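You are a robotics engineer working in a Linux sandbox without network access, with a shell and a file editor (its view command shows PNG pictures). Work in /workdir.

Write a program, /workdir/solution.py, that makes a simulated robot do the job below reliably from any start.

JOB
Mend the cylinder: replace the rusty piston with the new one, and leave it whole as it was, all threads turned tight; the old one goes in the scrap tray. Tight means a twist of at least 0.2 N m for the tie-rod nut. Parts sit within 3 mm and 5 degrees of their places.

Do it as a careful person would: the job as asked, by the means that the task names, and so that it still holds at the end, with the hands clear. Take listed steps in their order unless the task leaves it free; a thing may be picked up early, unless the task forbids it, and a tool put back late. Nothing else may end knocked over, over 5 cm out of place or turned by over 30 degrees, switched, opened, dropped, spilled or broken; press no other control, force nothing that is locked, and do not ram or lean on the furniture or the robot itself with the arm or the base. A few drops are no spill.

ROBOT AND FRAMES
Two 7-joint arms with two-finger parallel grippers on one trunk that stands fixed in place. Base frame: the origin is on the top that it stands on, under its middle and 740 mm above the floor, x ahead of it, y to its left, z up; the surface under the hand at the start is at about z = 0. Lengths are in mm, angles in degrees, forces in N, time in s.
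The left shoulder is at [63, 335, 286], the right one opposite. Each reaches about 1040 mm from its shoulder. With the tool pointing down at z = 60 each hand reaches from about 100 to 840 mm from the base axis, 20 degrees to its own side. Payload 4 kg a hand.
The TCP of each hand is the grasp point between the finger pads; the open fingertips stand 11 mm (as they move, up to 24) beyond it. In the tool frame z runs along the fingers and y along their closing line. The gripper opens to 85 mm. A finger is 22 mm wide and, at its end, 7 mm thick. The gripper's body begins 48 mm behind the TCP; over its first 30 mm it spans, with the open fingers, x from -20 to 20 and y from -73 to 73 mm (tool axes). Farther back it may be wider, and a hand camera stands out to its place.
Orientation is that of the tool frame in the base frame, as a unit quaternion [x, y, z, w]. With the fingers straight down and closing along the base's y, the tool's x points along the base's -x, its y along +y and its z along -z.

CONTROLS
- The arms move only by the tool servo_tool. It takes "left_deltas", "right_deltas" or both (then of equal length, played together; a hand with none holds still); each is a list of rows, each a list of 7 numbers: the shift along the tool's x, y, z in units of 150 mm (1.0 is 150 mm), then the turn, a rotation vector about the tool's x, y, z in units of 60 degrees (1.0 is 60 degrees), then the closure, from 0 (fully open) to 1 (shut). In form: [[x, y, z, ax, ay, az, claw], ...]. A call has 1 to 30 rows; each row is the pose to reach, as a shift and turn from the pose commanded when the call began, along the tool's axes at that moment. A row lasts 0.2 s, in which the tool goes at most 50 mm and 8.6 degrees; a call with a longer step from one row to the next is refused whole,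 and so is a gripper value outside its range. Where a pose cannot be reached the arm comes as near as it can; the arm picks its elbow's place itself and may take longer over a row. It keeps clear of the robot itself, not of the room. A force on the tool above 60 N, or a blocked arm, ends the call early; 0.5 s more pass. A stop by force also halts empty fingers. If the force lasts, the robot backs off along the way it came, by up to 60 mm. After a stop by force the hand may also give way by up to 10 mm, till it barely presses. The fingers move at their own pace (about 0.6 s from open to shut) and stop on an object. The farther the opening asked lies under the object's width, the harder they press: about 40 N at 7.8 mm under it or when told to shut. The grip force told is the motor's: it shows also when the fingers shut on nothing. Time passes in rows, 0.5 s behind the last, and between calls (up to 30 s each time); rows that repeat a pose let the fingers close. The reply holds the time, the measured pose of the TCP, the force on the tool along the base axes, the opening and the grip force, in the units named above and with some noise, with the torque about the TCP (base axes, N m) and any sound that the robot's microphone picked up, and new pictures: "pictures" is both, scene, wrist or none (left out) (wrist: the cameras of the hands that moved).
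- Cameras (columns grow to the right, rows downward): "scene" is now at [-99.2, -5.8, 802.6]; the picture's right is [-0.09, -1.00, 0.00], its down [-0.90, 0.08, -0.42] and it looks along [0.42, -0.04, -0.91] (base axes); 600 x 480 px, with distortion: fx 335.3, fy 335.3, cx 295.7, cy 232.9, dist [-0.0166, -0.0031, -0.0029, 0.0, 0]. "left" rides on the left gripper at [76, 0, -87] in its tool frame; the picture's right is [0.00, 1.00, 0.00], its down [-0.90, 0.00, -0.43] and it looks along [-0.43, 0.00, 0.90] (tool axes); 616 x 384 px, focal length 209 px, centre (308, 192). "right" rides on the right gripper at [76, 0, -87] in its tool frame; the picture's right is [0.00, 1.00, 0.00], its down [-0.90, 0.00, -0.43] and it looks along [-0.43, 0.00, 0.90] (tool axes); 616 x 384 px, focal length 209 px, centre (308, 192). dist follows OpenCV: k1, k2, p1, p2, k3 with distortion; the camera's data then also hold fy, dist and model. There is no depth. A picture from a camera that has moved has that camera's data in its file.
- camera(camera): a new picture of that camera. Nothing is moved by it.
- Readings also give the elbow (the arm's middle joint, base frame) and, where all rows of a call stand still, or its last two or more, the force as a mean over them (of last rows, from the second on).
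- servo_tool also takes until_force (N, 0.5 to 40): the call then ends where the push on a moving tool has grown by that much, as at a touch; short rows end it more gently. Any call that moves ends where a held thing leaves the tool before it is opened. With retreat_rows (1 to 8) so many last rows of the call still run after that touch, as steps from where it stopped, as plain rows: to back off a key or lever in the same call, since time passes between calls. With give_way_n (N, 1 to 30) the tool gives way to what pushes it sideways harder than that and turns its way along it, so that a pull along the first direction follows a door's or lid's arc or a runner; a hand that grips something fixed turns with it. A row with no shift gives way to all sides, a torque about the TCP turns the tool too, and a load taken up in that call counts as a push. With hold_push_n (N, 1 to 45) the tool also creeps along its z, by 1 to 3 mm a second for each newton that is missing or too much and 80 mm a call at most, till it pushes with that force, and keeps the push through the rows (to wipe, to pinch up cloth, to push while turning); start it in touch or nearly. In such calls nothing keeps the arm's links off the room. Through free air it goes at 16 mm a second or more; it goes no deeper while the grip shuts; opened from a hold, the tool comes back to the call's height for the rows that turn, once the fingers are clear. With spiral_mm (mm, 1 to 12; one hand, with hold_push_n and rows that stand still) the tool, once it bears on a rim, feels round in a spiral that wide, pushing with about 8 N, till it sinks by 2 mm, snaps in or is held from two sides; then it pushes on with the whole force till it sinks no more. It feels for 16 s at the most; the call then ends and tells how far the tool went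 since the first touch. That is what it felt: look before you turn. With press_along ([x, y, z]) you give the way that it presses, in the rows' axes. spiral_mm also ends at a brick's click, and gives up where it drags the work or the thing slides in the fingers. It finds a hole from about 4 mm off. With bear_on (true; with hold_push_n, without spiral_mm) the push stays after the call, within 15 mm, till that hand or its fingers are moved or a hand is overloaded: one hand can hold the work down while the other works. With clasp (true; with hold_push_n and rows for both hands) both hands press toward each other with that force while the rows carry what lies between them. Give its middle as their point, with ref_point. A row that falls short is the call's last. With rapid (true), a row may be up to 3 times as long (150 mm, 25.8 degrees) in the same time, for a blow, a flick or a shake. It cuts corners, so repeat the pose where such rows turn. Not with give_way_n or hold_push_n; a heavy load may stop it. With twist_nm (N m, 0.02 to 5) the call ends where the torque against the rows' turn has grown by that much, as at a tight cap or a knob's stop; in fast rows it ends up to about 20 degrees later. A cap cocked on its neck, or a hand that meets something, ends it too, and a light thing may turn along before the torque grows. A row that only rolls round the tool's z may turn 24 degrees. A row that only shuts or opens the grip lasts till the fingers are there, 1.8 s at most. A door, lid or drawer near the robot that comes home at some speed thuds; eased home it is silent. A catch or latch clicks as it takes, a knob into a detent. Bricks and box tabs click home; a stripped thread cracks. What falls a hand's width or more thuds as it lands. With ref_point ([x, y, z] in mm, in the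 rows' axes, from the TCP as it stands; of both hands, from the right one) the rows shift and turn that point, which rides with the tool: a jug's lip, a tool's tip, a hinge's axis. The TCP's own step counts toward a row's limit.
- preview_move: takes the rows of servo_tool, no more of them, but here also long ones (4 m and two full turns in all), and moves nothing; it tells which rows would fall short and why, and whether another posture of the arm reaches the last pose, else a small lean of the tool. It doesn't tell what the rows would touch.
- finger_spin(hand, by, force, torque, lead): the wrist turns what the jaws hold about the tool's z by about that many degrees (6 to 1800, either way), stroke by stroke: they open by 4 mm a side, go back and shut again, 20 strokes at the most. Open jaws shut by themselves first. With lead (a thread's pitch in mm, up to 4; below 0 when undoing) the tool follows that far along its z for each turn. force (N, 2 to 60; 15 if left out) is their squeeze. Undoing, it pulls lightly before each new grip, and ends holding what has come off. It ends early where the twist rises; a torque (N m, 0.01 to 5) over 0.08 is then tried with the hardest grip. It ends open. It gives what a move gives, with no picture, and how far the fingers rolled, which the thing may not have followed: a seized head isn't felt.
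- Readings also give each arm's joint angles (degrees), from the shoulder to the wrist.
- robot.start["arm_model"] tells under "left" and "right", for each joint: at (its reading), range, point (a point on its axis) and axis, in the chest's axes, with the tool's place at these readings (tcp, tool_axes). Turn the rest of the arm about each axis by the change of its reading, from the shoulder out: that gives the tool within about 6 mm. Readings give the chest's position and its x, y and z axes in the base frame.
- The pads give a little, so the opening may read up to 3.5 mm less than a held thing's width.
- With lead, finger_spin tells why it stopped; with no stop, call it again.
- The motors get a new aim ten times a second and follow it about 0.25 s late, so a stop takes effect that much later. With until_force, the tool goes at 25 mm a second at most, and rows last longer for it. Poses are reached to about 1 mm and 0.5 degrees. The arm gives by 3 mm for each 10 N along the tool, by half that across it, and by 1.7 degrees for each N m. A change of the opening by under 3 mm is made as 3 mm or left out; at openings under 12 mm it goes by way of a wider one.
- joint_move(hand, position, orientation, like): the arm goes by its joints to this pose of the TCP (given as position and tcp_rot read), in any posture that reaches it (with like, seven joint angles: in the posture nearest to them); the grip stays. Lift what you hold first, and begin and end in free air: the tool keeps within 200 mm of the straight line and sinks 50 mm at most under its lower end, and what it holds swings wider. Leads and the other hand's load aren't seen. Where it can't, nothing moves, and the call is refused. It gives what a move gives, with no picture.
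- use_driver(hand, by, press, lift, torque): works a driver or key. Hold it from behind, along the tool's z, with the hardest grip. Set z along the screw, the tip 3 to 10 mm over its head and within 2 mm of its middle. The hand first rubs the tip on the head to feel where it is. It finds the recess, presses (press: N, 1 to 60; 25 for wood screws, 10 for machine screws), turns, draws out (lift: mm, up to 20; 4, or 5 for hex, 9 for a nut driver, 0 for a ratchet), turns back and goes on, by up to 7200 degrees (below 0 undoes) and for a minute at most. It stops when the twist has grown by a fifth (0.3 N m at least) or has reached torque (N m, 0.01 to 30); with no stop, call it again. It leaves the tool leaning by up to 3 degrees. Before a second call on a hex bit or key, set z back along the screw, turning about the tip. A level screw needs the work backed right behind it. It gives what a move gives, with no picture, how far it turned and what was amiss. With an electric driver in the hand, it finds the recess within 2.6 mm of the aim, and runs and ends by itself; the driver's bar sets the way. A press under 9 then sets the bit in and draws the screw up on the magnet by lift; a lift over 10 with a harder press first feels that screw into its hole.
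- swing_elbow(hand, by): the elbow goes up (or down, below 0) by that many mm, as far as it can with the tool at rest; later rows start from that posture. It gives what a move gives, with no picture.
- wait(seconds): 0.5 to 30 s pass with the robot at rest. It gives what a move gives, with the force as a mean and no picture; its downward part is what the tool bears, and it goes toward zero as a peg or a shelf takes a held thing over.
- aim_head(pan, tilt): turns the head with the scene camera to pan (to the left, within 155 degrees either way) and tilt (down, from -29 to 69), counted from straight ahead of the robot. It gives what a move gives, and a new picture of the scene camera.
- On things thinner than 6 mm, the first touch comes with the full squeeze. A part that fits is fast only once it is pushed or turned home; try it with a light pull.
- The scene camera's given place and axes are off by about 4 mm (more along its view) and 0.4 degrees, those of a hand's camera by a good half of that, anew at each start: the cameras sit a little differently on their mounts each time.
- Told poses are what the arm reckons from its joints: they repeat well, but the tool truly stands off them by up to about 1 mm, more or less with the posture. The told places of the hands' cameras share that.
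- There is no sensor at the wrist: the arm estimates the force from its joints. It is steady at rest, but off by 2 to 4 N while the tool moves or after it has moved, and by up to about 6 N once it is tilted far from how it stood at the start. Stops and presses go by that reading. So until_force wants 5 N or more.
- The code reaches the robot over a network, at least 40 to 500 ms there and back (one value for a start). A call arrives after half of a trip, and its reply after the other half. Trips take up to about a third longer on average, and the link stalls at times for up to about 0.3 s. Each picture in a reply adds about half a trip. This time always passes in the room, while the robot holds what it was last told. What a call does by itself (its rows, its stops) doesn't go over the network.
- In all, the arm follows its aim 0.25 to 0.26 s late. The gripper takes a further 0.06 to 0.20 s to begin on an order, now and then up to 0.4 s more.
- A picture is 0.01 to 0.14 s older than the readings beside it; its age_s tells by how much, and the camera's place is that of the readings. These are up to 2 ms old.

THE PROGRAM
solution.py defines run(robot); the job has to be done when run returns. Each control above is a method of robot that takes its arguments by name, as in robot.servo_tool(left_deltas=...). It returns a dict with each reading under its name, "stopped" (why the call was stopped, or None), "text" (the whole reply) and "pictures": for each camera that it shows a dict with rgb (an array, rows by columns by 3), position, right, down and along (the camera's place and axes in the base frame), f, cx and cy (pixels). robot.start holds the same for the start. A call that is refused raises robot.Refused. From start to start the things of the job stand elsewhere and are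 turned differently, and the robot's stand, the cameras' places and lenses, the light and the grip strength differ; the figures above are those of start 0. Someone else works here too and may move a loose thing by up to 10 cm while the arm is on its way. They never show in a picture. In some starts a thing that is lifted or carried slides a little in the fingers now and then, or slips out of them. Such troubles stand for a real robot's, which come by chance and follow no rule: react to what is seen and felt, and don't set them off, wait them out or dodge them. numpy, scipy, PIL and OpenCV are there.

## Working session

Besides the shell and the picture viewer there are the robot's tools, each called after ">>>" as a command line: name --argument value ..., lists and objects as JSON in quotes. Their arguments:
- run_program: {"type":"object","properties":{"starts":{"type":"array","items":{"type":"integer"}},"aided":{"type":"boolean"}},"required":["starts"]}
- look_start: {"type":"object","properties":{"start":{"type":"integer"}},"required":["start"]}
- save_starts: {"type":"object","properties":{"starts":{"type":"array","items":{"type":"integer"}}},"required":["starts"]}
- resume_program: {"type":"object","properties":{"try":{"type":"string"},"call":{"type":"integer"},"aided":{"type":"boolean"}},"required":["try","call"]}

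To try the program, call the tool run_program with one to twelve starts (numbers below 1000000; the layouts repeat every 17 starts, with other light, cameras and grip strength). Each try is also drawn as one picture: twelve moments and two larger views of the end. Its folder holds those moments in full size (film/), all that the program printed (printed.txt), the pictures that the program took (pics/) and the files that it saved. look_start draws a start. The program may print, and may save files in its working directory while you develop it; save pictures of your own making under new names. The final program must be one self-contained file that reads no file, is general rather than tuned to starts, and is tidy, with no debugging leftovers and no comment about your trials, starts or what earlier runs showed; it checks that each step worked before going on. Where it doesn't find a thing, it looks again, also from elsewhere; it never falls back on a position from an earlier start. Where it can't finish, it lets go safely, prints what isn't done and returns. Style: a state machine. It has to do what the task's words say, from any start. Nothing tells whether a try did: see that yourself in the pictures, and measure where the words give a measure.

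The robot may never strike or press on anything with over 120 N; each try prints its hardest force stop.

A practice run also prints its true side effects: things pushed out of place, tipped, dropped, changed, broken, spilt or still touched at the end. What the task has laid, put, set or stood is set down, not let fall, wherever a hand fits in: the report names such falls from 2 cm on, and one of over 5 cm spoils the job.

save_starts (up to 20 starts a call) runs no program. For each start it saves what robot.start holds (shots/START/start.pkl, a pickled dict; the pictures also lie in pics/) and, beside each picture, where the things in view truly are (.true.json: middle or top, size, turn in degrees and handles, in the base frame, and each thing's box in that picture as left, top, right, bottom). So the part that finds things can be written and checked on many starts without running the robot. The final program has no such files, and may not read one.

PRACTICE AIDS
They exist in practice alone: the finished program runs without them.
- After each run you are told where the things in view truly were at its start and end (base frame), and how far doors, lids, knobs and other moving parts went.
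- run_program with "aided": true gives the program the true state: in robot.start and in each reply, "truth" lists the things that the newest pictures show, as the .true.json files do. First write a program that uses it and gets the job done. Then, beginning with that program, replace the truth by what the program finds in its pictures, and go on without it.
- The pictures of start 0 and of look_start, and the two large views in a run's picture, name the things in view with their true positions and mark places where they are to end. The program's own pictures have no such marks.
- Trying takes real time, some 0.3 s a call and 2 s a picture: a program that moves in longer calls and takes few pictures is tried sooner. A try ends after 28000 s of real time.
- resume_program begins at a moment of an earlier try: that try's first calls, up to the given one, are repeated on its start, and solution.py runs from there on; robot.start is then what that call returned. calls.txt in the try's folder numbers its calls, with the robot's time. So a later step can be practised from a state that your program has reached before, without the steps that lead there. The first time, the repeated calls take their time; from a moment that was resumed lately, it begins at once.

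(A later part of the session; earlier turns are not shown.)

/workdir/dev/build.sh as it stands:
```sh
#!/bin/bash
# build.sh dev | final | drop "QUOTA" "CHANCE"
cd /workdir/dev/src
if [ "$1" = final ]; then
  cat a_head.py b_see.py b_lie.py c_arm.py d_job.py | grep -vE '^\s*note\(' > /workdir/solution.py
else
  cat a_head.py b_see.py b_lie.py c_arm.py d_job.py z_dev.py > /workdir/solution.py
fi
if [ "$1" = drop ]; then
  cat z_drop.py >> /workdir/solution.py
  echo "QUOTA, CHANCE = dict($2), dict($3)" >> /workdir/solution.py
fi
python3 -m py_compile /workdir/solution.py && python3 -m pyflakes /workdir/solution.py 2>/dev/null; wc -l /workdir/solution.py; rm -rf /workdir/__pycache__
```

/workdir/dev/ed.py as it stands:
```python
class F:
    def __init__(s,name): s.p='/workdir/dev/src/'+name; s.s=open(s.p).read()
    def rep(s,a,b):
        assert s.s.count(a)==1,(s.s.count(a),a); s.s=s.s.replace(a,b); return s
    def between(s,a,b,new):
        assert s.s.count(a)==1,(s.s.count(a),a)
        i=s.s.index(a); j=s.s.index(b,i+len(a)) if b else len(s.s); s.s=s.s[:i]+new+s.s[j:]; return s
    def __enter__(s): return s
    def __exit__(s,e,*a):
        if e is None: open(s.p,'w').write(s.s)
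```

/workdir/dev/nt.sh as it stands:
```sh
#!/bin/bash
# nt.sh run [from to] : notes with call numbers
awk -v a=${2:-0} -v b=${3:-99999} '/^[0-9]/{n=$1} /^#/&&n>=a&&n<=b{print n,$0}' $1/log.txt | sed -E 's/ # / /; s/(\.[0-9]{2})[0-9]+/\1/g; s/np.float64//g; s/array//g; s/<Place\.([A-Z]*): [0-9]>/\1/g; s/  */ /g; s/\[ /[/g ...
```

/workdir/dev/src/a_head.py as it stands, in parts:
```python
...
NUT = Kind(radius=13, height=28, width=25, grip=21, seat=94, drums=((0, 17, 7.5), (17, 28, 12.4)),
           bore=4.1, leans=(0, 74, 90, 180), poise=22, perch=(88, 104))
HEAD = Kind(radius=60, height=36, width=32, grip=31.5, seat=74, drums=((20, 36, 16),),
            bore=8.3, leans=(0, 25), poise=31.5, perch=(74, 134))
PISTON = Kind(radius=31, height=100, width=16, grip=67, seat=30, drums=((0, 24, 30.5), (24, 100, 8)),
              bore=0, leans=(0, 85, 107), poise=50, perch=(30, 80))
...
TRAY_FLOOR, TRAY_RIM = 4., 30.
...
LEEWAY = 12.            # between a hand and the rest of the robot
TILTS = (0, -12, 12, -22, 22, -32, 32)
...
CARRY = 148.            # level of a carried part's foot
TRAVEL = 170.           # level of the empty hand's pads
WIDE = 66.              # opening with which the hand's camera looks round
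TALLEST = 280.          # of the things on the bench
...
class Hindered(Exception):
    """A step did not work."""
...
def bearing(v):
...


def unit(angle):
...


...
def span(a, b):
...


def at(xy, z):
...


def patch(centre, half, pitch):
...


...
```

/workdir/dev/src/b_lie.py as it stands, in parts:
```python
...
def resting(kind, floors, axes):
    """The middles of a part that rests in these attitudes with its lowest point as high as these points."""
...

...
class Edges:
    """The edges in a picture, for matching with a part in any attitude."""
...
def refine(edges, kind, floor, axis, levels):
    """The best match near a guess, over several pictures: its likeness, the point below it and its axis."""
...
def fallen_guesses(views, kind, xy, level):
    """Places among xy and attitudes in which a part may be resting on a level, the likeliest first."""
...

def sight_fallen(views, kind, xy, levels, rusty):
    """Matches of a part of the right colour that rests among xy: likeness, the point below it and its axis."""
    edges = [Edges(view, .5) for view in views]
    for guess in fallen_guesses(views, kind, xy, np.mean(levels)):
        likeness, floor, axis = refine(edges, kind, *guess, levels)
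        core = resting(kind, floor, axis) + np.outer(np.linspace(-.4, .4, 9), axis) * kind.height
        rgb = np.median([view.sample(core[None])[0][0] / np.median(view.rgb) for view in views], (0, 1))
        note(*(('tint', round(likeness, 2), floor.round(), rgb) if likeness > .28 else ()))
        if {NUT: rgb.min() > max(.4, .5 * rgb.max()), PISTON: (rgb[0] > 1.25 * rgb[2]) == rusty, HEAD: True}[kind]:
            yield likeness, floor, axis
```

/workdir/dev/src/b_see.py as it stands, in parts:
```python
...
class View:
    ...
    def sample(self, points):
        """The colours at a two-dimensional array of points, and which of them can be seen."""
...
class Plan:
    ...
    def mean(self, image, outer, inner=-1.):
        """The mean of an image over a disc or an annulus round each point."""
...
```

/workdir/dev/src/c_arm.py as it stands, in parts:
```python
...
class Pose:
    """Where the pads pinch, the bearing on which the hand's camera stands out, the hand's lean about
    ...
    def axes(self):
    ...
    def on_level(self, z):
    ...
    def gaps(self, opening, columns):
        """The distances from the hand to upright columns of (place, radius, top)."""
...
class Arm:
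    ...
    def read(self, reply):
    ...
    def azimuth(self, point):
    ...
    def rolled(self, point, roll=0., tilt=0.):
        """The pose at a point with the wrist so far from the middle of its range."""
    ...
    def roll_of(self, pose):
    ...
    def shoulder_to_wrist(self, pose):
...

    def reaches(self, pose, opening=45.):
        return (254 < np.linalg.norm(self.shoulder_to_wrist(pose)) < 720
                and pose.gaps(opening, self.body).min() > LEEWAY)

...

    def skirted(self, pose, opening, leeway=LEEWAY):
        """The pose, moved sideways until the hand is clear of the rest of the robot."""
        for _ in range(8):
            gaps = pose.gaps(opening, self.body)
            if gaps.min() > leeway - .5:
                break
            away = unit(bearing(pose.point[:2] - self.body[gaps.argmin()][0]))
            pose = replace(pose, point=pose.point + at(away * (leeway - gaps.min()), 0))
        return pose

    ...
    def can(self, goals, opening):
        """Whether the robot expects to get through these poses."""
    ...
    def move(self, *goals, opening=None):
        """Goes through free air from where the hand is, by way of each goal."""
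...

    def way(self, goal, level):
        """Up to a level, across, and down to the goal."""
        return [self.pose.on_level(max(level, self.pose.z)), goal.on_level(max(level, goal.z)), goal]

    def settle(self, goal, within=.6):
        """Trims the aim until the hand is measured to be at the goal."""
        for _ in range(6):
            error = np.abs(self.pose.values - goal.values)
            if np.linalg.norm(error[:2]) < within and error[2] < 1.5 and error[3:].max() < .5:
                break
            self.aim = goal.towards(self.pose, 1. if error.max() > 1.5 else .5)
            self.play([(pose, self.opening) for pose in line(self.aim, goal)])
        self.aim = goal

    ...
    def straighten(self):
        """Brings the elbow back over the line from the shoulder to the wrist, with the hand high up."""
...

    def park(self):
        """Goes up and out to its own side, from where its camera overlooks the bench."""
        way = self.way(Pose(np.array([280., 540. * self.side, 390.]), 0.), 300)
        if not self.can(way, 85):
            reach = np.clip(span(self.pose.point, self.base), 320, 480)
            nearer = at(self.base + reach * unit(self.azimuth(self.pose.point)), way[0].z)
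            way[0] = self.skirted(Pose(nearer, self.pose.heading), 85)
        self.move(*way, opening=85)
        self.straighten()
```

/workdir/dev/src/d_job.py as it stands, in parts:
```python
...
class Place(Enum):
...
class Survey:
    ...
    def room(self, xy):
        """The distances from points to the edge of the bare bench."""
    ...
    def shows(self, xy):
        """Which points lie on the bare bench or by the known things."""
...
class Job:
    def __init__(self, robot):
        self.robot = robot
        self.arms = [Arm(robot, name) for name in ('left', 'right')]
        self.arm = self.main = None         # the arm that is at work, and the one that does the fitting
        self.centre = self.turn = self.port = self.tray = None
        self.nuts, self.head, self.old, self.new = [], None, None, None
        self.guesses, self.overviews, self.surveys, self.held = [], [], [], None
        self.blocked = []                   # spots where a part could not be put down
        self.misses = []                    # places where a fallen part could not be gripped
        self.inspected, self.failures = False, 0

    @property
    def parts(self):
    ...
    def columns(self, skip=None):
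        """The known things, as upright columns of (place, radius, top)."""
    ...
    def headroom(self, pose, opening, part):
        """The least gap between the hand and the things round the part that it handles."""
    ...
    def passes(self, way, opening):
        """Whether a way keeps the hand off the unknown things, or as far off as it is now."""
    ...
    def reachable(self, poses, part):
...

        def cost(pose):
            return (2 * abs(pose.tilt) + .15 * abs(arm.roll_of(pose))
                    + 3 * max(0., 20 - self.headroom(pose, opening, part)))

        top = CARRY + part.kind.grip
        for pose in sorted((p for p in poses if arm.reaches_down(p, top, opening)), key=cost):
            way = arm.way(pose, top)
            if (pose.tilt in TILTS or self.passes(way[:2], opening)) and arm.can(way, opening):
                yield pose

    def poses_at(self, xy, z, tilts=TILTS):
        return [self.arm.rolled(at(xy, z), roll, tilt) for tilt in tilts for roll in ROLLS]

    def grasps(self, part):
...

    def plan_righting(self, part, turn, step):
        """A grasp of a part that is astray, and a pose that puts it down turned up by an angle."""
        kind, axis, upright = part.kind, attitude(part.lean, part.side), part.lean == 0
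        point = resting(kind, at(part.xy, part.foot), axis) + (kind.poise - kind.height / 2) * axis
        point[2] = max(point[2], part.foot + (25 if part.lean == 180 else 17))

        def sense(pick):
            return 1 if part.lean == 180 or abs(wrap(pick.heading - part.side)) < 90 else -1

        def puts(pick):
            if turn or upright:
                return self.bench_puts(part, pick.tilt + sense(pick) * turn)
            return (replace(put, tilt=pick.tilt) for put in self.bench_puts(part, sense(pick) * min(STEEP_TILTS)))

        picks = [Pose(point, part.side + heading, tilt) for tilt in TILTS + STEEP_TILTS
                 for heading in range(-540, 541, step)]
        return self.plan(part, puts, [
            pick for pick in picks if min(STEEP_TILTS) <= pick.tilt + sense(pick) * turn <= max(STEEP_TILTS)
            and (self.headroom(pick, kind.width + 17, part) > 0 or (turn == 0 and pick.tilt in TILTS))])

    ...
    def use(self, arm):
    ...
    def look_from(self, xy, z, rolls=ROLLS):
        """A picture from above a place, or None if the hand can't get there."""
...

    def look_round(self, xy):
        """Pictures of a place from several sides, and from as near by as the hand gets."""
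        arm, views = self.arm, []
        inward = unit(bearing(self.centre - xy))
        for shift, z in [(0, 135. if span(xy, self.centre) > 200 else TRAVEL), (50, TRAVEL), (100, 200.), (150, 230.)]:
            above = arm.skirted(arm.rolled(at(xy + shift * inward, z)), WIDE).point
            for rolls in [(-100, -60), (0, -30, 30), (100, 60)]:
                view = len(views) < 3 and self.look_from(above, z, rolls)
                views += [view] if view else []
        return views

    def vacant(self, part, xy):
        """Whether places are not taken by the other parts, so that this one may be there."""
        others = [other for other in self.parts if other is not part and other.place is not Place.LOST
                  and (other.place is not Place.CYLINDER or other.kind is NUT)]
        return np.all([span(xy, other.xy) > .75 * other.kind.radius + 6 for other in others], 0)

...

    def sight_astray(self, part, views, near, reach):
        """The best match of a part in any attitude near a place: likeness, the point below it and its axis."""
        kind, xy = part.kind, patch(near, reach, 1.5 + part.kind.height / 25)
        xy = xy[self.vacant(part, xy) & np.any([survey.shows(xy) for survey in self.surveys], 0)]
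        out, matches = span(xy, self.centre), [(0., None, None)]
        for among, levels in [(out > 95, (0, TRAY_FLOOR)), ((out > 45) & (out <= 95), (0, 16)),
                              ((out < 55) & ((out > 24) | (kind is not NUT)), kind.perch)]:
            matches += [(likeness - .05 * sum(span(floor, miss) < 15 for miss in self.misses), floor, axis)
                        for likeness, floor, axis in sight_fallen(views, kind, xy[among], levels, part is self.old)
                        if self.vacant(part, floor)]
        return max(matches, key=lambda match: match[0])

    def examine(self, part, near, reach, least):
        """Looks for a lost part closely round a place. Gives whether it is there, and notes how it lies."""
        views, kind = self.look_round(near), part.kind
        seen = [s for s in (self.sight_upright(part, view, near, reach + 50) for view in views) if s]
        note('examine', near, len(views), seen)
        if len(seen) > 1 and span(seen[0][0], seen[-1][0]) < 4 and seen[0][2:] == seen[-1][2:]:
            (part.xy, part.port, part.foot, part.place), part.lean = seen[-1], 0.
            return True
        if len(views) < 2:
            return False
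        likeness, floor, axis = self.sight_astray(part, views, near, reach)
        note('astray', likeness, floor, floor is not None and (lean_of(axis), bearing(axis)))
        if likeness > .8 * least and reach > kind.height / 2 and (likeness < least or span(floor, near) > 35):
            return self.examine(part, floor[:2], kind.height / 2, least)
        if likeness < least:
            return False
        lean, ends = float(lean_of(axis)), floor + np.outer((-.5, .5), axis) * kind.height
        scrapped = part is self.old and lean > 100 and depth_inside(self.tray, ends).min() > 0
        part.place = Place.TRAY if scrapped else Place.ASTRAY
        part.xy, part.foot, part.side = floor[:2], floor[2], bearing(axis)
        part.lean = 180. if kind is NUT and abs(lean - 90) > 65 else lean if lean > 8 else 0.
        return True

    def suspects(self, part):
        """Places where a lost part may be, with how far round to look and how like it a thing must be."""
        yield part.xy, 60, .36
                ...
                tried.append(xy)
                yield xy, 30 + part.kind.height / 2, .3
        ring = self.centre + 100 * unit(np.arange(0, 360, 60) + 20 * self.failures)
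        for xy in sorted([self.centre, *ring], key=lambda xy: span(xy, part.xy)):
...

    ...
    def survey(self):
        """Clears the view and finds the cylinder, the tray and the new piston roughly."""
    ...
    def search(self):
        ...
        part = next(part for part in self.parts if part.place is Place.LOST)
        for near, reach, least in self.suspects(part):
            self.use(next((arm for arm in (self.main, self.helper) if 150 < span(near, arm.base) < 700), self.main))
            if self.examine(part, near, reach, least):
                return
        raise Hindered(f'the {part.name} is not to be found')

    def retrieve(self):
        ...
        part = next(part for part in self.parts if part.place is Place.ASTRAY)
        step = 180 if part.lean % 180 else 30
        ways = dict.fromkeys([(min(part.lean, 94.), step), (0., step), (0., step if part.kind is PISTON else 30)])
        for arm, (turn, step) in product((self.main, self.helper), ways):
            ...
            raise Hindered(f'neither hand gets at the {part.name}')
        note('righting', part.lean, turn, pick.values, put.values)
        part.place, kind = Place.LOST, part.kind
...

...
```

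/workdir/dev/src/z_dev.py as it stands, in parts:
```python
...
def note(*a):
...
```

```bash
cd /workdir; cp -r dev/src dev/src_bak2; cat > /tmp/e.py <<'E'
exec(open('/workdir/dev/ed.py').read())
with F('b_lie.py') as f:
    f.between("def sight_fallen(", None, '''def colour_at(views, point, half):
    """The colour round a point, against that of the whole picture."""
    square = patch((0, 0), half, half / 3)[None]
    return np.median([view.sample(point + square @ view.axes[:, :2].T)[0][0] / np.median(view.rgb)
                      for view in views], (0, 1))


def sight_fallen(views, kind, xy, levels, rusty):
    """Matches of a part of the right colour that rests among xy: likeness, the point below it and its axis."""
    edges = [Edges(view, .5) for view in views]
    for guess in fallen_guesses(views, kind, xy, np.mean(levels)):
        likeness, floor, axis = refine(edges, kind, *guess, levels)
        r, g, b = colour_at(views, resting(kind, floor, axis), min(7., kind.width / 3))
        note(*(('tint', round(likeness, 2), floor.round(), r, g, b) if likeness > .28 else ()))
        if {NUT: min(r, g, b) > .75 * max(1., r, g, b), PISTON: (r > 1.25 * b) == rusty, HEAD: r > 1.25 * b}[kind]:
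            yield likeness, floor, axis
''')
with F('c_arm.py') as f:
    f.between("    def reaches(self", "    def skirted(", '''    def reaches(self, pose, opening=45., leeway=LEEWAY):
        return (254 < np.linalg.norm(self.shoulder_to_wrist(pose)) < 720
                and pose.gaps(opening, self.body).min() > leeway)

    def reaches_down(self, pose, top, opening, leeway=LEEWAY):
        """Whether the hand can come straight down to a pose from a level."""
        return abs(self.roll_of(pose)) <= 185 and all(self.reaches(pose.on_level(z), opening, leeway)
                                                      for z in np.linspace(pose.z, top, 3))

''')
    f.between("    def way(self", "    def settle(", '''    def overhead(self, pose):
        """An upright pose above all things on the bench, as near to another as the arm gets up there."""
        reach = np.clip(span(pose.point, self.base), 320, 480)
        point = at(self.base + reach * unit(self.azimuth(pose.point)), TALLEST + 20)
        return self.skirted(Pose(point, pose.heading), 85)

    def way(self, goal, level):
        """Up to a level, across, and down to the goal. A parked hand stays high until it is near."""
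        first = self.overhead(goal) if self.pose.z > PARKED[2] - 20 else self.pose.on_level(max(level, self.pose.z))
        return [first, goal.on_level(max(level, goal.z)), goal]

''')
    f.between("    def park(self", None, '''    def park(self):
        """Goes up and out to its own side, from where its camera overlooks the bench."""
        goal = Pose(PARKED * (1, self.side, 1), 0.)
        if np.abs(goal.values - self.pose.values).max() > 5:
            way = [self.pose.on_level(max(TALLEST + 20, self.pose.z)), goal]
            self.move(*(way if self.can(way, 85) else [self.overhead(self.pose), goal]), opening=85)
            self.straighten()
''')
with F('a_head.py') as f:
    f.rep("WIDE = 66. ", "PARKED = np.array([280., 540., 390.])   # place of the left hand when it is out of the way\nWIDE = 66. ")
with F('d_job.py') as f:
    f.between("        def cost(pose):\n", "    def poses_at(", '''        def cost(pose):
            return (2 * abs(pose.tilt) + .15 * abs(arm.roll_of(pose))
                    + 3 * max(0., 20 - self.headroom(pose, opening, part))
                    + 3 * max(0., LEEWAY - pose.gaps(opening, arm.body).min())
                    + 10 * self.failures * self.random.random())

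        top, leeway = CARRY + part.kind.grip, 0. if part.place is Place.ASTRAY else LEEWAY
        for pose in sorted((p for p in poses if arm.reaches_down(p, top, opening, leeway)), key=cost):
            way = arm.way(pose, top)
            if (pose.tilt in TILTS or self.passes(way[:2], opening)) and arm.can(way, opening):
                yield pose

''')
    f.rep("        self.inspected, self.failures = False, 0\n", "        self.inspected, self.failures = False, 0\n        self.random = np.random.default_rng(0)      # varies the grasps once steps have failed\n")
    f.between("    def plan_righting(", "        kind, axis, upright", '''    def plan_righting(self, part, turn, step, cramped):
        """A grasp of a part that is astray, at headings a step apart, and a pose that puts it down turned up."""
''')
    f.rep("""            and (self.headroom(pick, kind.width + 17, part) > 0 or (turn == 0 and pick.tilt in TILTS))])""",
          """            and (pick.tilt in TILTS if cramped else self.headroom(pick, kind.width + 17, part) > 0)])""")
    f.between("    def look_round(", "    def vacant(", '''    def look_round(self, xy):
        """Pictures of a place from several sides, and from as near by as a hand gets."""
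        views, inward = [], unit(bearing(self.centre - xy))
        nearest = 135. if span(xy, self.centre) > 200 else TRAVEL
        for arm in sorted((self.main, self.helper), key=lambda a: not 170 < span(xy, a.base) < 660):
            self.use(arm)
            for (shift, z), rolls in product([(0, nearest), (50, TRAVEL), (100, 200.), (150, 230.)],
                                             [(-100, -60), (0, -30, 30), (100, 60)]):
                view = self.look_from(arm.skirted(arm.rolled(at(xy + shift * inward, z)), WIDE).point, z, rolls)
                views += [view] if view else []
                if len(views) == 3:
                    return views
        return views

''')
    f.between("    def sight_astray(", "    def examine(", '''    def credit(self, part, xy):
        """How much likelier a place makes a match: on the bare bench nothing else has edges."""
        bare = (max(survey.room(xy[None])[0] for survey in self.surveys) > 8
                and all(span(xy, place) > radius for place, radius, _ in self.columns(part)))
        return .1 * bare - .05 * sum(span(xy, miss) < 15 for miss in self.misses)

    def sight_astray(self, part, views, near, reach):
        """The best match of a part in any attitude near a place: likeness, the point below it and its axis."""
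        kind, xy = part.kind, patch(near, reach, 1.5 + part.kind.height / 25)
        xy = xy[self.vacant(part, xy) & np.any([survey.shows(xy) for survey in self.surveys], 0)]
        out, matches = span(xy, self.centre), [(0., None, None)]
        for among, levels in [(out > 95, (0, TRAY_FLOOR)), ((out > 45) & (out <= 95), (0, 16)),
                              ((out < 55) & ((out > 24) | (kind is not NUT)), kind.perch)]:
            matches += [(likeness + self.credit(part, floor), floor, axis)
                        for likeness, floor, axis in sight_fallen(views, kind, xy[among], levels, part is self.old)
                        if self.vacant(part, floor)]
        return max(matches, key=lambda match: match[0])

''')
    f.rep("yield xy, 30 + part.kind.height / 2, .3\n", "yield xy, 30 + part.kind.height / 2, .32\n")
    f.between("        for near, reach, least in self.suspects(part):\n", "        raise Hindered(f'the {part.name} is not to be found')", '''        if not any(self.examine(part, *suspect) for suspect in self.suspects(part)):
    ''')
    f.between("        step = 180 if part.lean % 180 else 30\n", "        note('righting'", '''        along, round_about = 180 if part.lean % 180 else 30, 180 if part.lean and part.kind is PISTON else 30
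        ways = [(min(part.lean, 94.), along, False), (0., along, False), (0., round_about, False),
                (0., round_about, True)]
        for arm, (turn, *way) in product((self.main, self.helper), dict.fromkeys(ways)):
            self.use(arm)
            with suppress(OutOfReach):
                pick, put = self.plan_righting(part, turn, *way)
                break
        else:
            raise Hindered(f'neither hand gets at the {part.name}')
''')
E
python3 /tmp/e.py && dev/build.sh dev && sed -n '/def search/,/def retrieve/p' dev/src/d_job.py
```

```text
1742 /workdir/solution.py
    def search(self):
        """Looks for a part that was dropped or moved."""
        part = next(part for part in self.parts if part.place is Place.LOST)
        if not any(self.examine(part, *suspect) for suspect in self.suspects(part)):
            raise Hindered(f'the {part.name} is not to be found')

    def retrieve(self):
```

```bash
cd /workdir; cat > /tmp/e.py <<'E'
exec(open('/workdir/dev/ed.py').read())
with F('d_job.py') as f:
    f.between("        along, round_about = 180 if part.lean % 180", "            self.use(arm)\n            with suppress", '''        along, round_about = 180 if part.lean % 180 else 30, 180 if part.lean and part.kind is PISTON else 30
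        roomy = dict.fromkeys([(min(part.lean, 94.), along, False), (0., along, False), (0., round_about, False)])
        arms = self.main, self.helper
        for arm, (turn, *way) in [*product(arms, roomy), *product(arms, [(0., round_about, True)])]:
''')
E
python3 /tmp/e.py && dev/build.sh dev
```

```text
1742 /workdir/solution.py
```

>>> run_program --starts '[172,181,170,171,173,174,175,176,177]' --aided true

```text
start 172: the program ran to its end; ended at 2499 s after 955 calls; force stops 0; side effects: none; picture: runs/025_start172/film.png
truly, at the start (base frame, mm): new piston middle [171.0, 392.0, 50.0], turned 16.0 degrees; cylinder head middle [153.0, 211.0, 92.0], turned 90.0 degrees; tie-rod nut middle [177.0, 180.0, 108.0], turned 90.0 degrees; tie-rod nut middle [177.0, 242.0, 108.0], turned 90.0 degrees; tie-rod nut middle [115.0, 180.0, 108.0], turned 90.0 degrees; tie-rod nut middle [115.0, 242.0, 108.0], turned 90.0 degrees; rusty piston middle [146.0, 211.0, 80.0], turned 90.0 degrees; scrap tray top [183.0, -94.0, 4.0], turned 54.0 degrees; scrap tray middle [183.0, -94.0, 15.0], turned 54.0 degrees
truly, at the end (base frame, mm): new piston middle [147.0, 212.0, 80.0], turned -67.0 degrees; cylinder head middle [154.0, 212.0, 92.0], turned 90.0 degrees; tie-rod nut middle [177.0, 180.0, 108.0], turned -175.0 degrees; tie-rod nut middle [177.0, 242.0, 108.0], turned 54.0 degrees; tie-rod nut middle [115.0, 180.0, 108.0], turned 102.0 degrees; tie-rod nut middle [115.0, 242.0, 108.0], turned 147.0 degrees; rusty piston middle [185.0, -91.0, 54.0], turned 72.0 degrees; scrap tray top [183.0, -94.0, 4.0], turned 54.0 degrees
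fit_piston: the part has slipped out of the fingers
_fit_nut_logged: the nut is not where it was
_fit_nut_logged: the nut is not where it was
_fit_nut_logged: the nut is not where it was
_fit_nut_logged: the nut has slid in the fingers
The cylinder is mended.

start 181: the program ran to its end; ended at 1570 s after 616 calls; force stops 0; side effects: none; picture: runs/025_start181/film.png
truly, at the start (base frame, mm): new piston middle [96.0, -223.0, 50.0], turned -8.0 degrees; cylinder head middle [247.0, -111.0, 92.0], turned -90.0 degrees; tie-rod nut middle [223.0, -80.0, 108.0], turned -90.0 degrees; tie-rod nut middle [223.0, -142.0, 108.0], turned -90.0 degrees; tie-rod nut middle [285.0, -80.0, 108.0], turned -90.0 degrees; tie-rod nut middle [285.0, -142.0, 108.0], turned -90.0 degrees; rusty piston middle [254.0, -111.0, 80.0], turned -90.0 degrees; scrap tray top [227.0, 234.0, 4.0], turned -105.0 degrees; black solenoid middle [369.0, -371.0, 16.0], turned -93.0 degrees; cylinder leaflet middle [501.0, -111.0, 133.0], turned -89.0 degrees; stock carton middle [599.0, -428.0, 50.0], turned -89.0 degrees; green solenoid middle [389.0, -491.0, 16.0], turned -99.0 degrees; stock carton middle [599.0, -608.0, 65.0], turned -90.0 degrees; stock carton middle [599.0, 206.0, 45.0], turned -91.0 degrees; scrap tray middle [227.0, 234.0, 15.0], turned -105.0 degrees
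truly, at the end (base frame, mm): new piston middle [254.0, -111.0, 80.0], turned 6.0 degrees; cylinder head middle [247.0, -111.0, 92.0], turned -90.0 degrees; tie-rod nut middle [223.0, -80.0, 108.0], turned -80.0 degrees; tie-rod nut middle [223.0, -142.0, 108.0], turned 91.0 degrees; tie-rod nut middle [285.0, -80.0, 108.0], turned -92.0 degrees; tie-rod nut middle [285.0, -142.0, 108.0], turned -80.0 degrees; rusty piston middle [223.0, 229.0, 54.0], turned -65.0 degrees; scrap tray top [227.0, 234.0, 4.0], turned -105.0 degrees; green solenoid middle [389.0, -491.0, 16.0], turned -99.0 degrees; black solenoid middle [369.0, -371.0, 16.0], turned -93.0 degrees
The cylinder is mended.

start 170: the program ran to its end; ended at 1485 s after 605 calls; force stops 0; side effects: none; picture: runs/025_start170/film.png
truly, at the start (base frame, mm): new piston middle [184.0, -280.0, 50.0], turned 142.0 degrees; cylinder head middle [247.0, -111.0, 92.0], turned -90.0 degrees; tie-rod nut middle [223.0, -80.0, 108.0], turned -90.0 degrees; tie-rod nut middle [223.0, -142.0, 108.0], turned -90.0 degrees; tie-rod nut middle [285.0, -80.0, 108.0], turned -90.0 degrees; tie-rod nut middle [285.0, -142.0, 108.0], turned -90.0 degrees; rusty piston middle [254.0, -111.0, 80.0], turned -90.0 degrees; scrap tray top [224.0, 152.0, 4.0], turned -62.0 degrees; black solenoid middle [369.0, -371.0, 16.0], turned -93.0 degrees; green solenoid middle [389.0, -491.0, 16.0], turned -99.0 degrees; stock carton middle [599.0, -428.0, 50.0], turned -89.0 degrees; stock carton middle [599.0, -608.0, 65.0], turned -90.0 degrees; cylinder leaflet middle [582.0, -111.0, 133.0], turned -93.0 degrees; stock carton middle [599.0, 206.0, 45.0], turned -91.0 degrees
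truly, at the end (base frame, mm): new piston middle [254.0, -111.0, 80.0], turned 154.0 degrees; cylinder head middle [247.0, -111.0, 92.0], turned -90.0 degrees; tie-rod nut middle [223.0, -80.0, 108.0], turned -79.0 degrees; tie-rod nut middle [223.0, -142.0, 108.0], turned -76.0 degrees; tie-rod nut middle [285.0, -80.0, 108.0], turned -92.0 degrees; tie-rod nut middle [285.0, -142.0, 108.0], turned -78.0 degrees; rusty piston middle [223.0, 155.0, 54.0], turned -70.0 degrees; scrap tray top [224.0, 152.0, 4.0], turned -62.0 degrees; green solenoid middle [389.0, -491.0, 16.0], turned -99.0 degrees; black solenoid middle [369.0, -371.0, 16.0], turned -93.0 degrees
The cylinder is mended.

start 171: the program ran to its end; ended at 3494 s after 1651 calls; force stops 0; side effects: none; picture: runs/025_start171/film.png
truly, at the start (base frame, mm): new piston middle [242.0, -327.0, 50.0], turned 109.0 degrees; cylinder head middle [247.0, -161.0, 92.0], turned -90.0 degrees; tie-rod nut middle [223.0, -130.0, 108.0], turned -90.0 degrees; tie-rod nut middle [223.0, -192.0, 108.0], turned -90.0 degrees; tie-rod nut middle [285.0, -130.0, 108.0], turned -90.0 degrees; tie-rod nut middle [285.0, -192.0, 108.0], turned -90.0 degrees; rusty piston middle [254.0, -161.0, 80.0], turned -90.0 degrees; scrap tray top [265.0, 108.0, 4.0], turned -105.0 degrees; cylinder leaflet middle [548.0, -161.0, 133.0], turned -90.0 degrees; green solenoid middle [389.0, -541.0, 16.0], turned -99.0 degrees; black solenoid middle [369.0, -421.0, 16.0], turned -93.0 degrees; stock carton middle [599.0, -478.0, 50.0], turned -90.0 degrees; stock carton middle [599.0, -658.0, 65.0], turned -90.0 degrees; stock carton middle [599.0, 156.0, 45.0], turned -91.0 degrees
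truly, at the end (base frame, mm): new piston middle [254.0, -161.0, 80.0], turned -32.0 degrees; cylinder head middle [247.0, -161.0, 92.0], turned -90.0 degrees; tie-rod nut middle [223.0, -130.0, 108.0], turned -26.0 degrees; tie-rod nut middle [223.0, -192.0, 108.0], turned -62.0 degrees; tie-rod nut middle [285.0, -130.0, 108.0], turned 25.0 degrees; tie-rod nut middle [285.0, -192.0, 108.0], turned -78.0 degrees; rusty piston middle [250.0, 102.0, 54.0], turned -72.0 degrees; scrap tray top [265.0, 108.0, 4.0], turned -105.0 degrees; green solenoid middle [389.0, -541.0, 16.0], turned -99.0 degrees; black solenoid middle [369.0, -421.0, 16.0], turned -93.0 degrees
fit_piston: the new piston has slid in the fingers
retrieve: the part has slipped out of the fingers
retrieve: the part has slipped out of the fingers
retrieve: the part has slipped out of the fingers
retrieve: the part has slipped out of the fingers
The cylinder is mended.

start 173: the program ran to its end; ended at 1798 s after 732 calls; force stops 0; side effects: none; picture: runs/025_start173/film.png
truly, at the start (base frame, mm): new piston middle [384.0, 25.0, 50.0], turned -171.0 degrees; cylinder head middle [247.0, 39.0, 92.0], turned -90.0 degrees; tie-rod nut middle [223.0, 70.0, 108.0], turned -90.0 degrees; tie-rod nut middle [223.0, 8.0, 108.0], turned -90.0 degrees; tie-rod nut middle [285.0, 70.0, 108.0], turned -90.0 degrees; tie-rod nut middle [285.0, 8.0, 108.0], turned -90.0 degrees; rusty piston middle [254.0, 39.0, 80.0], turned -90.0 degrees; scrap tray top [274.0, 376.0, 4.0], turned -127.0 degrees; cylinder leaflet middle [541.0, 40.0, 133.0], turned -89.0 degrees; stock carton middle [599.0, 536.0, 60.0], turned -89.0 degrees; stock carton middle [599.0, 356.0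, 45.0], turned -91.0 degrees; black solenoid middle [369.0, -221.0, 16.0], turned -93.0 degrees; scrap tray middle [274.0, 376.0, 15.0], turned -127.0 degrees
truly, at the end (base frame, mm): new piston middle [254.0, 39.0, 80.0], turned 120.0 degrees; cylinder head middle [247.0, 39.0, 92.0], turned -90.0 degrees; tie-rod nut middle [223.0, 70.0, 108.0], turned 155.0 degrees; tie-rod nut middle [223.0, 8.0, 108.0], turned -76.0 degrees; tie-rod nut middle [285.0, 70.0, 108.0], turned -96.0 degrees; tie-rod nut middle [285.0, 8.0, 108.0], turned 91.0 degrees; rusty piston middle [282.0, 361.0, 54.0], turned -79.0 degrees; scrap tray top [274.0, 376.0, 4.0], turned -127.0 degrees; scrap tray middle [274.0, 376.0, 15.0], turned -127.0 degrees; green solenoid middle [389.0, -341.0, 16.0], turned -99.0 degrees
_fit_nut_logged: the part has slipped out of the fingers
retrieve: the part has slipped out of the fingers
The cylinder is mended.

start 174: the program ran to its end; ended at 1451 s after 617 calls; force stops 0; side effects: none; picture: runs/025_start174/film.png
truly, at the start (base frame, mm): new piston middle [368.0, -108.0, 50.0], turned -109.0 degrees; cylinder head middle [247.0, -111.0, 92.0], turned -90.0 degrees; tie-rod nut middle [223.0, -80.0, 108.0], turned -90.0 degrees; tie-rod nut middle [223.0, -142.0, 108.0], turned -90.0 degrees; tie-rod nut middle [285.0, -80.0, 108.0], turned -90.0 degrees; tie-rod nut middle [285.0, -142.0, 108.0], turned -90.0 degrees; rusty piston middle [254.0, -111.0, 80.0], turned -90.0 degrees; scrap tray top [193.0, 120.0, 4.0], turned -126.0 degrees; black solenoid middle [369.0, -371.0, 16.0], turned -93.0 degrees; cylinder leaflet middle [573.0, -111.0, 133.0], turned -87.0 degrees; green solenoid middle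 [389.0, -491.0, 16.0], turned -99.0 degrees; stock carton middle [599.0, -428.0, 50.0], turned -90.0 degrees; scrap tray middle [193.0, 120.0, 15.0], turned -126.0 degrees; stock carton middle [599.0, 206.0, 45.0], turned -91.0 degrees
truly, at the end (base frame, mm): new piston middle [253.0, -111.0, 80.0], turned -161.0 degrees; cylinder head middle [247.0, -110.0, 92.0], turned -90.0 degrees; tie-rod nut middle [223.0, -80.0, 108.0], turned -38.0 degrees; tie-rod nut middle [223.0, -142.0, 108.0], turned 0.0 degrees; tie-rod nut middle [285.0, -80.0, 108.0], turned -100.0 degrees; tie-rod nut middle [285.0, -142.0, 108.0], turned -78.0 degrees; rusty piston middle [195.0, 114.0, 54.0], turned -82.0 degrees; scrap tray top [193.0, 120.0, 4.0], turned -126.0 degrees; green solenoid middle [389.0, -491.0, 16.0], turned -99.0 degrees; black solenoid middle [369.0, -371.0, 16.0], turned -93.0 degrees
The cylinder is mended.

start 175: the program ran to its end; ended at 1516 s after 615 calls; force stops 0; side effects: none; picture: runs/025_start175/film.png
truly, at the start (base frame, mm): new piston middle [356.0, -35.0, 50.0], turned 1.0 degrees; cylinder head middle [247.0, -161.0, 92.0], turned -90.0 degrees; tie-rod nut middle [223.0, -130.0, 108.0], turned -90.0 degrees; tie-rod nut middle [223.0, -192.0, 108.0], turned -90.0 degrees; tie-rod nut middle [285.0, -130.0, 108.0], turned -90.0 degrees; tie-rod nut middle [285.0, -192.0, 108.0], turned -90.0 degrees; rusty piston middle [254.0, -161.0, 80.0], turned -90.0 degrees; scrap tray top [185.0, 169.0, 4.0], turned -90.0 degrees; stock carton middle [599.0, 156.0, 45.0], turned -91.0 degrees; cylinder leaflet middle [529.0, -160.0, 133.0], turned -92.0 degrees; black solenoid middle [369.0, -421.0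, 16.0], turned -93.0 degrees; stock carton middle [599.0, 336.0, 60.0], turned -90.0 degrees; green solenoid middle [389.0, -541.0, 16.0], turned -99.0 degrees; stock carton middle [599.0, -478.0, 50.0], turned -90.0 degrees
truly, at the end (base frame, mm): new piston middle [254.0, -161.0, 80.0], turned -43.0 degrees; cylinder head middle [247.0, -161.0, 92.0], turned -90.0 degrees; tie-rod nut middle [223.0, -130.0, 108.0], turned -113.0 degrees; tie-rod nut middle [223.0, -192.0, 108.0], turned -67.0 degrees; tie-rod nut middle [285.0, -130.0, 108.0], turned 109.0 degrees; tie-rod nut middle [285.0, -192.0, 108.0], turned -78.0 degrees; rusty piston middle [184.0, 166.0, 54.0], turned -55.0 degrees; scrap tray top [185.0, 169.0, 4.0], turned -90.0 degrees; green solenoid middle [389.0, -541.0, 16.0], turned -99.0 degrees; black solenoid middle [369.0, -421.0, 16.0], turned -93.0 degrees
The cylinder is mended.

start 176: the program ran to its end; ended at 1469 s after 610 calls; force stops 0; side effects: none; picture: runs/025_start176/film.png
truly, at the start (base frame, mm): new piston middle [108.0, -124.0, 50.0], turned 68.0 degrees; cylinder head middle [197.0, 39.0, 92.0], turned -90.0 degrees; tie-rod nut middle [173.0, 70.0, 108.0], turned -90.0 degrees; tie-rod nut middle [173.0, 8.0, 108.0], turned -90.0 degrees; tie-rod nut middle [235.0, 70.0, 108.0], turned -90.0 degrees; tie-rod nut middle [235.0, 8.0, 108.0], turned -90.0 degrees; rusty piston middle [204.0, 39.0, 80.0], turned -90.0 degrees; scrap tray top [220.0, 299.0, 4.0], turned -96.0 degrees; cylinder leaflet middle [511.0, 39.0, 133.0], turned -92.0 degrees; stock carton middle [549.0, 356.0, 45.0], turned -91.0 degrees; scrap tray middle [220.0, 299.0, 15.0], turned -96.0 degrees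; black solenoid middle [319.0, -221.0, 16.0], turned -93.0 degrees; stock carton middle [549.0, -278.0, 50.0], turned -89.0 degrees; stock carton middle [549.0, 536.0, 60.0], turned -89.0 degrees; green solenoid middle [339.0, -341.0, 16.0], turned -99.0 degrees
truly, at the end (base frame, mm): new piston middle [204.0, 39.0, 80.0], turned 102.0 degrees; cylinder head middle [197.0, 40.0, 92.0], turned -90.0 degrees; tie-rod nut middle [173.0, 70.0, 108.0], turned -74.0 degrees; tie-rod nut middle [173.0, 8.0, 108.0], turned -75.0 degrees; tie-rod nut middle [235.0, 70.0, 108.0], turned -129.0 degrees; tie-rod nut middle [235.0, 8.0, 108.0], turned -37.0 degrees; rusty piston middle [222.0, 294.0, 54.0], turned -83.0 degrees; scrap tray top [220.0, 299.0, 4.0], turned -96.0 degrees; stock carton middle [549.0, 536.0, 60.0], turned -89.0 degrees; green solenoid middle [339.0, -341.0, 16.0], turned -99.0 degrees; stock carton middle [549.0, -458.0, 65.0], turned -90.0 degrees
The cylinder is mended.

start 177: the program ran to its end; ended at 3365 s after 1453 calls; force stops 0; side effects: none; picture: runs/025_start177/film.png
truly, at the start (base frame, mm): new piston middle [299.0, -286.0, 50.0], turned 129.0 degrees; cylinder head middle [247.0, -111.0, 92.0], turned -90.0 degrees; tie-rod nut middle [223.0, -80.0, 108.0], turned -90.0 degrees; tie-rod nut middle [223.0, -142.0, 108.0], turned -90.0 degrees; tie-rod nut middle [285.0, -80.0, 108.0], turned -90.0 degrees; tie-rod nut middle [285.0, -142.0, 108.0], turned -90.0 degrees; rusty piston middle [254.0, -111.0, 80.0], turned -90.0 degrees; scrap tray top [227.0, 198.0, 4.0], turned -77.0 degrees; cylinder leaflet middle [570.0, -114.0, 133.0], turned -91.0 degrees; black solenoid middle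 [369.0, -371.0, 16.0], turned -93.0 degrees; stock carton middle [599.0, 206.0, 45.0], turned -91.0 degrees; green solenoid middle [389.0, -491.0, 16.0], turned -99.0 degrees; stock carton middle [599.0, -428.0, 50.0], turned -90.0 degrees
truly, at the end (base frame, mm): new piston middle [254.0, -111.0, 80.0], turned 166.0 degrees; cylinder head middle [247.0, -111.0, 92.0], turned -90.0 degrees; tie-rod nut middle [223.0, -80.0, 108.0], turned 160.0 degrees; tie-rod nut middle [223.0, -142.0, 108.0], turned -63.0 degrees; tie-rod nut middle [285.0, -80.0, 108.0], turned -118.0 degrees; tie-rod nut middle [285.0, -142.0, 108.0], turned -79.0 degrees; rusty piston middle [220.0, 195.0, 54.0], turned -69.0 degrees; scrap tray top [227.0, 198.0, 4.0], turned -77.0 degrees; green solenoid middle [389.0, -491.0, 16.0], turned -99.0 degrees; black solenoid middle [369.0, -371.0, 16.0], turned -93.0 degrees
remove_nut: the part has slipped out of the fingers
search: the nut is not to be found
search: the nut is not to be found
search: the nut is not to be found
retrieve: the part has slipped out of the fingers
_fit_nut_logged: the part has slipped out of the fingers
_fit_nut_logged: the nut has slid in the fingers
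_inspect_checked: the rusty piston is not where it was put
_inspect_checked: the rusty piston is not where it was put
_inspect_checked: the rusty piston is not where it was put
The cylinder is mended.
```

```bash
cd /workdir; for r in 171 ; do echo "=== $r"; W=150 dev/nt.sh runs/025_start$r | grep -vE "tint|STATE (SEARCH|RETR)|examine.*\[\]" | sed -n '9,90p'; done
```

```text
=== 171
218 STATE SCRAP_PISTON
233 tray depth 66.02
239 STATE FIT_PISTON
252 hold [[3.29 0.58]]
252 PRINT fit_piston: the new piston has slid in the fingers
275 examine [350.39 -305.31] 3 [(([345.68, -307.38]), 0.0, 0.0, BENCH), (([349.36, -309.53]), 0.0, 0.0, BENCH), (([353.48, -304.3 ]), 0.0, 0.0, BENCH)
275 astray 0.53 [348.71 -309.56 3.97] ((0.55), -160.44)
280 righting 0.0 0.0 [348.71 -309.56 53.97 -100.45 12 0 ] [350.14 -304.97 67 -65.44 12 0 ]
307 examine [351.31 -305.97] 3 [(([345.09, -304.46]), 0.0, 0.0, BENCH), (([348.52, -306.54]), 0.0, 0.0, BENCH), (([352.87, -301.17]), 0.0, 0.0, BENCH)
307 astray 0.54 [346.84 -305.57 1.97] ((1.91), 104.06)
312 righting 0.0 0.0 [346.84 -305.57 51.97 -105.94 12 0 ] [350.14 -304.97 67 -65.44 12 0 ]
339 examine [350.05 -305.67] 3 [(([343.35, -304.03]), 0.0, 0.0, BENCH), (([346.9 , -305.92]), 0.0, 0.0, BENCH), (([351.05, -300.9 ]), 0.0, 0.0, BENCH)
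339 astray 0.54 [344.86 -305.54 2.93] ((1.77), 153.06)
344 righting 0.0 0.0 [344.86 -305.54 52.93 -86.93 12 0 ] [350.14 -304.97 67 -65.44 12 0 ]
352 PRINT retrieve: the part has slipped out of the fingers
367 examine [345.03 -306.09] 3 [(([354.57, -299.17]), 0.0, 0.0, BENCH), (([355.99, -300.56]), 0.0, 0.0, BENCH), (([361.84, -299.25]), 0.0, 0.0, BENCH)
367 astray 0.63 [355.66 -299.64 2.94] ((1.39), 77.94)
372 righting 0.0 0.0 [355.66 -299.64 52.94 -72.06 12 0 ] [350.14 -304.97 67 -65.44 12 0 ]
400 examine [350.19 -306.31] 3 [(([344.96, -307.83]), 0.0, 0.0, BENCH), (([348.41, -309.69]), 0.0, 0.0, BENCH), (([352.75, -304.99]), 0.0, 0.0, BENCH)
400 astray 0.53 [347.72 -309.16 4 ] ((1.37), 107.78)
405 righting 0.0 0.0 [347.72 -309.16 54 -102.22 12 0 ] [350.14 -304.97 67 -65.44 12 0 ]
433 examine [351.44 -306.32] 3 [(([345.43, -305.47]), 0.0, 0.0, BENCH), (([348.83, -307.36]), 0.0, 0.0, BENCH), (([353.14, -302.31]), 0.0, 0.0, BENCH)
433 astray 0.53 [346.99 -306.99 3.13] ((1.85), -174.40)
438 righting 0.0 0.0 [346.99 -306.99 53.13 -24.4 12 0 ] [350.14 -304.97 67 -65.44 12 0 ]
464 examine [350.51 -304.83] 3 [(([347.12, -309.1 ]), 0.0, 0.0, BENCH), (([350.19, -311.16]), 0.0, 0.0, BENCH), (([354.35, -306.15]), 0.0, 0.0, BENCH)
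464 astray 0.55 [349.43 -311.11 4 ] ((0.55), -150.81)
469 righting 0.0 0.0 [349.43 -311.11 54 -90.82 12 0 ] [350.14 -304.97 67 -65.44 12 0 ]
495 examine [351.04 -305.65] 3 [(([344.37, -304.25]), 0.0, 0.0, BENCH), (([347.94, -306.24]), 0.0, 0.0, BENCH), (([351.84, -300.88]), 0.0, 0.0, BENCH)
495 astray 0.55 [346.24 -305.81 3.7 ] ((1.04), 164.45)
500 righting 0.0 0.0 [346.24 -305.81 53.7 -45.55 12 0 ] [350.14 -304.97 67 -65.44 12 0 ]
526 examine [349.61 -305.67] 3 [(([344.6 , -307.66]), 0.0, 0.0, BENCH), (([348.19, -309.6 ]), 0.0, 0.0, BENCH), (([352.55, -304.99]), 0.0, 0.0, BENCH)
526 astray 0.52 [346.57 -309.33 3.58] ((2.33), -179.93)
531 righting 0.0 0.0 [346.57 -309.33 53.58 -59.94 12 0 ] [350.14 -304.97 67 -105.44 12 0 ]
557 examine [351.27 -305.49] 3 [(([347.03, -306.28]), 0.0, 0.0, BENCH), (([350.66, -308.45]), 0.0, 0.0, BENCH), (([354.65, -303.4 ]), 0.0, 0.0, BENCH)
557 astray 0.52 [349.17 -308.05 3.61] ((1.33), -179.09)
562 righting 0.0 0.0 [349.17 -308.05 53.61 -29.09 12 0 ] [350.14 -304.97 67 -65.44 12 0 ]
588 examine [350.73 -305.77] 3 [(([346.06, -308.56]), 0.0, 0.0, BENCH), (([349.39, -310.38]), 0.0, 0.0, BENCH), (([354.08, -305.07]), 0.0, 0.0, BENCH)
588 astray 0.53 [347.91 -310.23 3.55] ((1.72), 168.75)
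593 righting 0.0 0.0 [347.91 -310.23 53.55 -41.25 12 0 ] [350.14 -304.97 67 -65.44 12 0 ]
601 PRINT retrieve: the part has slipped out of the fingers
616 examine [351.54 -305.18] 3 [(([345.14, -305.65]), 0.0, 0.0, BENCH), (([348.89, -307.76]), 0.0, 0.0, BENCH), (([352.94, -302.74]), 0.0, 0.0, BENCH)
616 astray 0.53 [347.92 -306.92 3.42] ((1.18), 125.86)
621 righting 0.0 0.0 [347.92 -306.92 53.42 -114.14 12 0 ] [350.14 -304.97 67 -25.44 12 0 ]
648 examine [351.7 -304.42] 3 [(([342.89, -305.11]), 0.0, 0.0, BENCH), (([346.2 , -307.06]), 0.0, 0.0, BENCH), (([350.53, -302.38]), 0.0, 0.0, BENCH)]
648 astray 0.55 [344.85 -306.67 4 ] ((1.53), 161.76)
653 righting 0.0 0.0 [344.85 -306.67 54 -48.24 12 0 ] [350.14 -304.97 67 -65.44 12 0 ]
678 examine [351.36 -305.1 ] 3 [(([346.39, -306.74]), 0.0, 0.0, BENCH), (([350.01, -308.62]), 0.0, 0.0, BENCH), (([354.26, -303.33]), 0.0, 0.0, BENCH)
678 astray 0.52 [348.96 -308.13 4 ] ((0.67), 81.19)
683 righting 0.0 0.0 [348.96 -308.13 54 -38.81 12 0 ] [350.14 -304.97 67 -25.44 12 0 ]
709 examine [350.81 -305.88] 3 [(([345.31, -307.88]), 0.0, 0.0, BENCH), (([348.62, -310.33]), 0.0, 0.0, BENCH), (([352.81, -304.94]), 0.0, 0.0, BENCH)
709 astray 0.53 [346.98 -309.86 4 ] ((1.21), -172.38)
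714 righting 0.0 0.0 [346.98 -309.86 54 -82.39 12 0 ] [350.14 -304.97 67 -65.44 12 0 ]
740 examine [351 -305.34] 3 [(([344.86, -304.31]), 0.0, 0.0, BENCH), (([348.29, -306.24]), 0.0, 0.0, BENCH), (([352.66, -301.09]), 0.0, 0.0, BENCH)]
740 astray 0.53 [346.35 -305.79 3.46] ((1.02), -176.21)
745 righting 0.0 0.0 [346.35 -305.79 53.46 -56.22 12 0 ] [350.14 -304.97 67 -65.44 12 0 ]
771 examine [349.29 -305.56] 3 [(([344.27, -307.49]), 0.0, 0.0, BENCH), (([347.41, -309.31]), 0.0, 0.0, BENCH), (([351.83, -304.4 ]), 0.0, 0.0, BENCH)
771 astray 0.53 [346.31 -308.65 3.35] ((0.86), 103.59)
776 righting 0.0 0.0 [346.31 -308.65 53.35 -76.41 12 0 ] [350.14 -304.97 67 -65.44 12 0 ]
805 examine [350.89 -305.96] 3 [(([344.96, -305.08]), 0.0, 0.0, BENCH), (([348.38, -307.5 ]), 0.0, 0.0, BENCH), (([352.33, -302.15]), 0.0, 0.0, BENCH)
805 astray 0.53 [347 -307.16 3.98] ((1.66), 175.13)
810 righting 0.0 0.0 [347 -307.16 53.98 -34.87 12 0 ] [350.14 -304.97 67 -65.44 12 0 ]
836 examine [350.75 -304.92] 3 [(([345.72, -307.82]), 0.0, 0.0, BENCH), (([349.03, -309.97]), 0.0, 0.0, BENCH), (([353.48, -304.86]), 0.0, 0.0, BENCH)
836 astray 0.53 [347.28 -309.7 4 ] ((1.43), 156.44)
841 righting 0.0 0.0 [347.28 -309.7 54 -23.55 12 0 ] [350.14 -304.97 67 -65.44 12 0 ]
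867 examine [350.52 -305.27] 3 [(([346.37, -308.69]), 0.0, 0.0, BENCH), (([349.92, -311.15]), 0.0, 0.0, BENCH), (([354.08, -305.82]), 0.0, 0.0, BENCH)
867 astray 0.52 [348.65 -310.61 0.48] ((0.28), 118.17)
872 righting 0.0 0.0 [348.65 -310.61 50.48 -91.83 12 0 ] [350.14 -304.97 67 -65.44 12 0 ]
898 examine [350.4 -305.19] 3 [(([344.31, -303.69]), 0.0, 0.0, BENCH), (([347.52, -306.03]), 0.0, 0.0, BENCH), (([351.67, -300.86]), 0.0, 0.0, BENCH)]
898 astray 0.55 [345.78 -305.44 2.33] ((1.84), 164.89)
903 righting 0.0 0.0 [345.78 -305.44 52.33 -75.1 12 0 ] [350.14 -304.97 67 -25.44 12 0 ]
928 examine [350.57 -305.37] 3 [(([343.16, -306.39]), 0.0, 0.0, BENCH), (([346.6 , -308.71]), 0.0, 0.0, BENCH), (([350.83, -303.24]), 0.0, 0.0, BENCH)
928 astray 0.54 [345.66 -308.32 4 ] ((0.31), -94.17)
933 righting 0.0 0.0 [345.66 -308.32 54 -94.18 12 0 ] [350.14 -304.97 67 -105.44 12 0 ]
960 examine [350.39 -305.22] 3 [(([346.87, -304.32]), 0.0, 0.0, BENCH), (([350.46, -306.38]), 0.0, 0.0, BENCH), (([354.47, -300.99]), 0.0, 0.0, BENCH)
960 astray 0.54 [348.96 -305.9 4 ] ((1.23), 159.45)
965 righting 0.0 0.0 [348.96 -305.9 54 -80.54 12 0 ] [350.14 -304.97 67 -105.44 12 0 ]
973 PRINT retrieve: the part has slipped out of the fingers
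988 examine [348.63 -306.08] 3 [(([343.41, -304.25]), 0.0, 0.0, BENCH), (([345.2 , -305.84]), 0.0, 0.0, BENCH), (([350.58, -304.33]), 0.0, 0.0, BENCH)
988 astray 0.61 [345.19 -305.31 2.63] ((0.78), 94.11)
993 righting 0.0 0.0 [345.19 -305.31 52.63 -85.89 12 0 ] [350.14 -304.97 67 -65.44 12 0 ]
1018 examine [349.7 -305.36] 3 [(([343.46, -304.54]), 0.0, 0.0, BENCH), (([346.6 , -306.39]), 0.0, 0.0, BENCH), (([351.42, -301.34]), 0.0, 0.0, BENCH)
1018 astray 0.53 [345.15 -306.16 3.79] ((1.54), -153.72)
```

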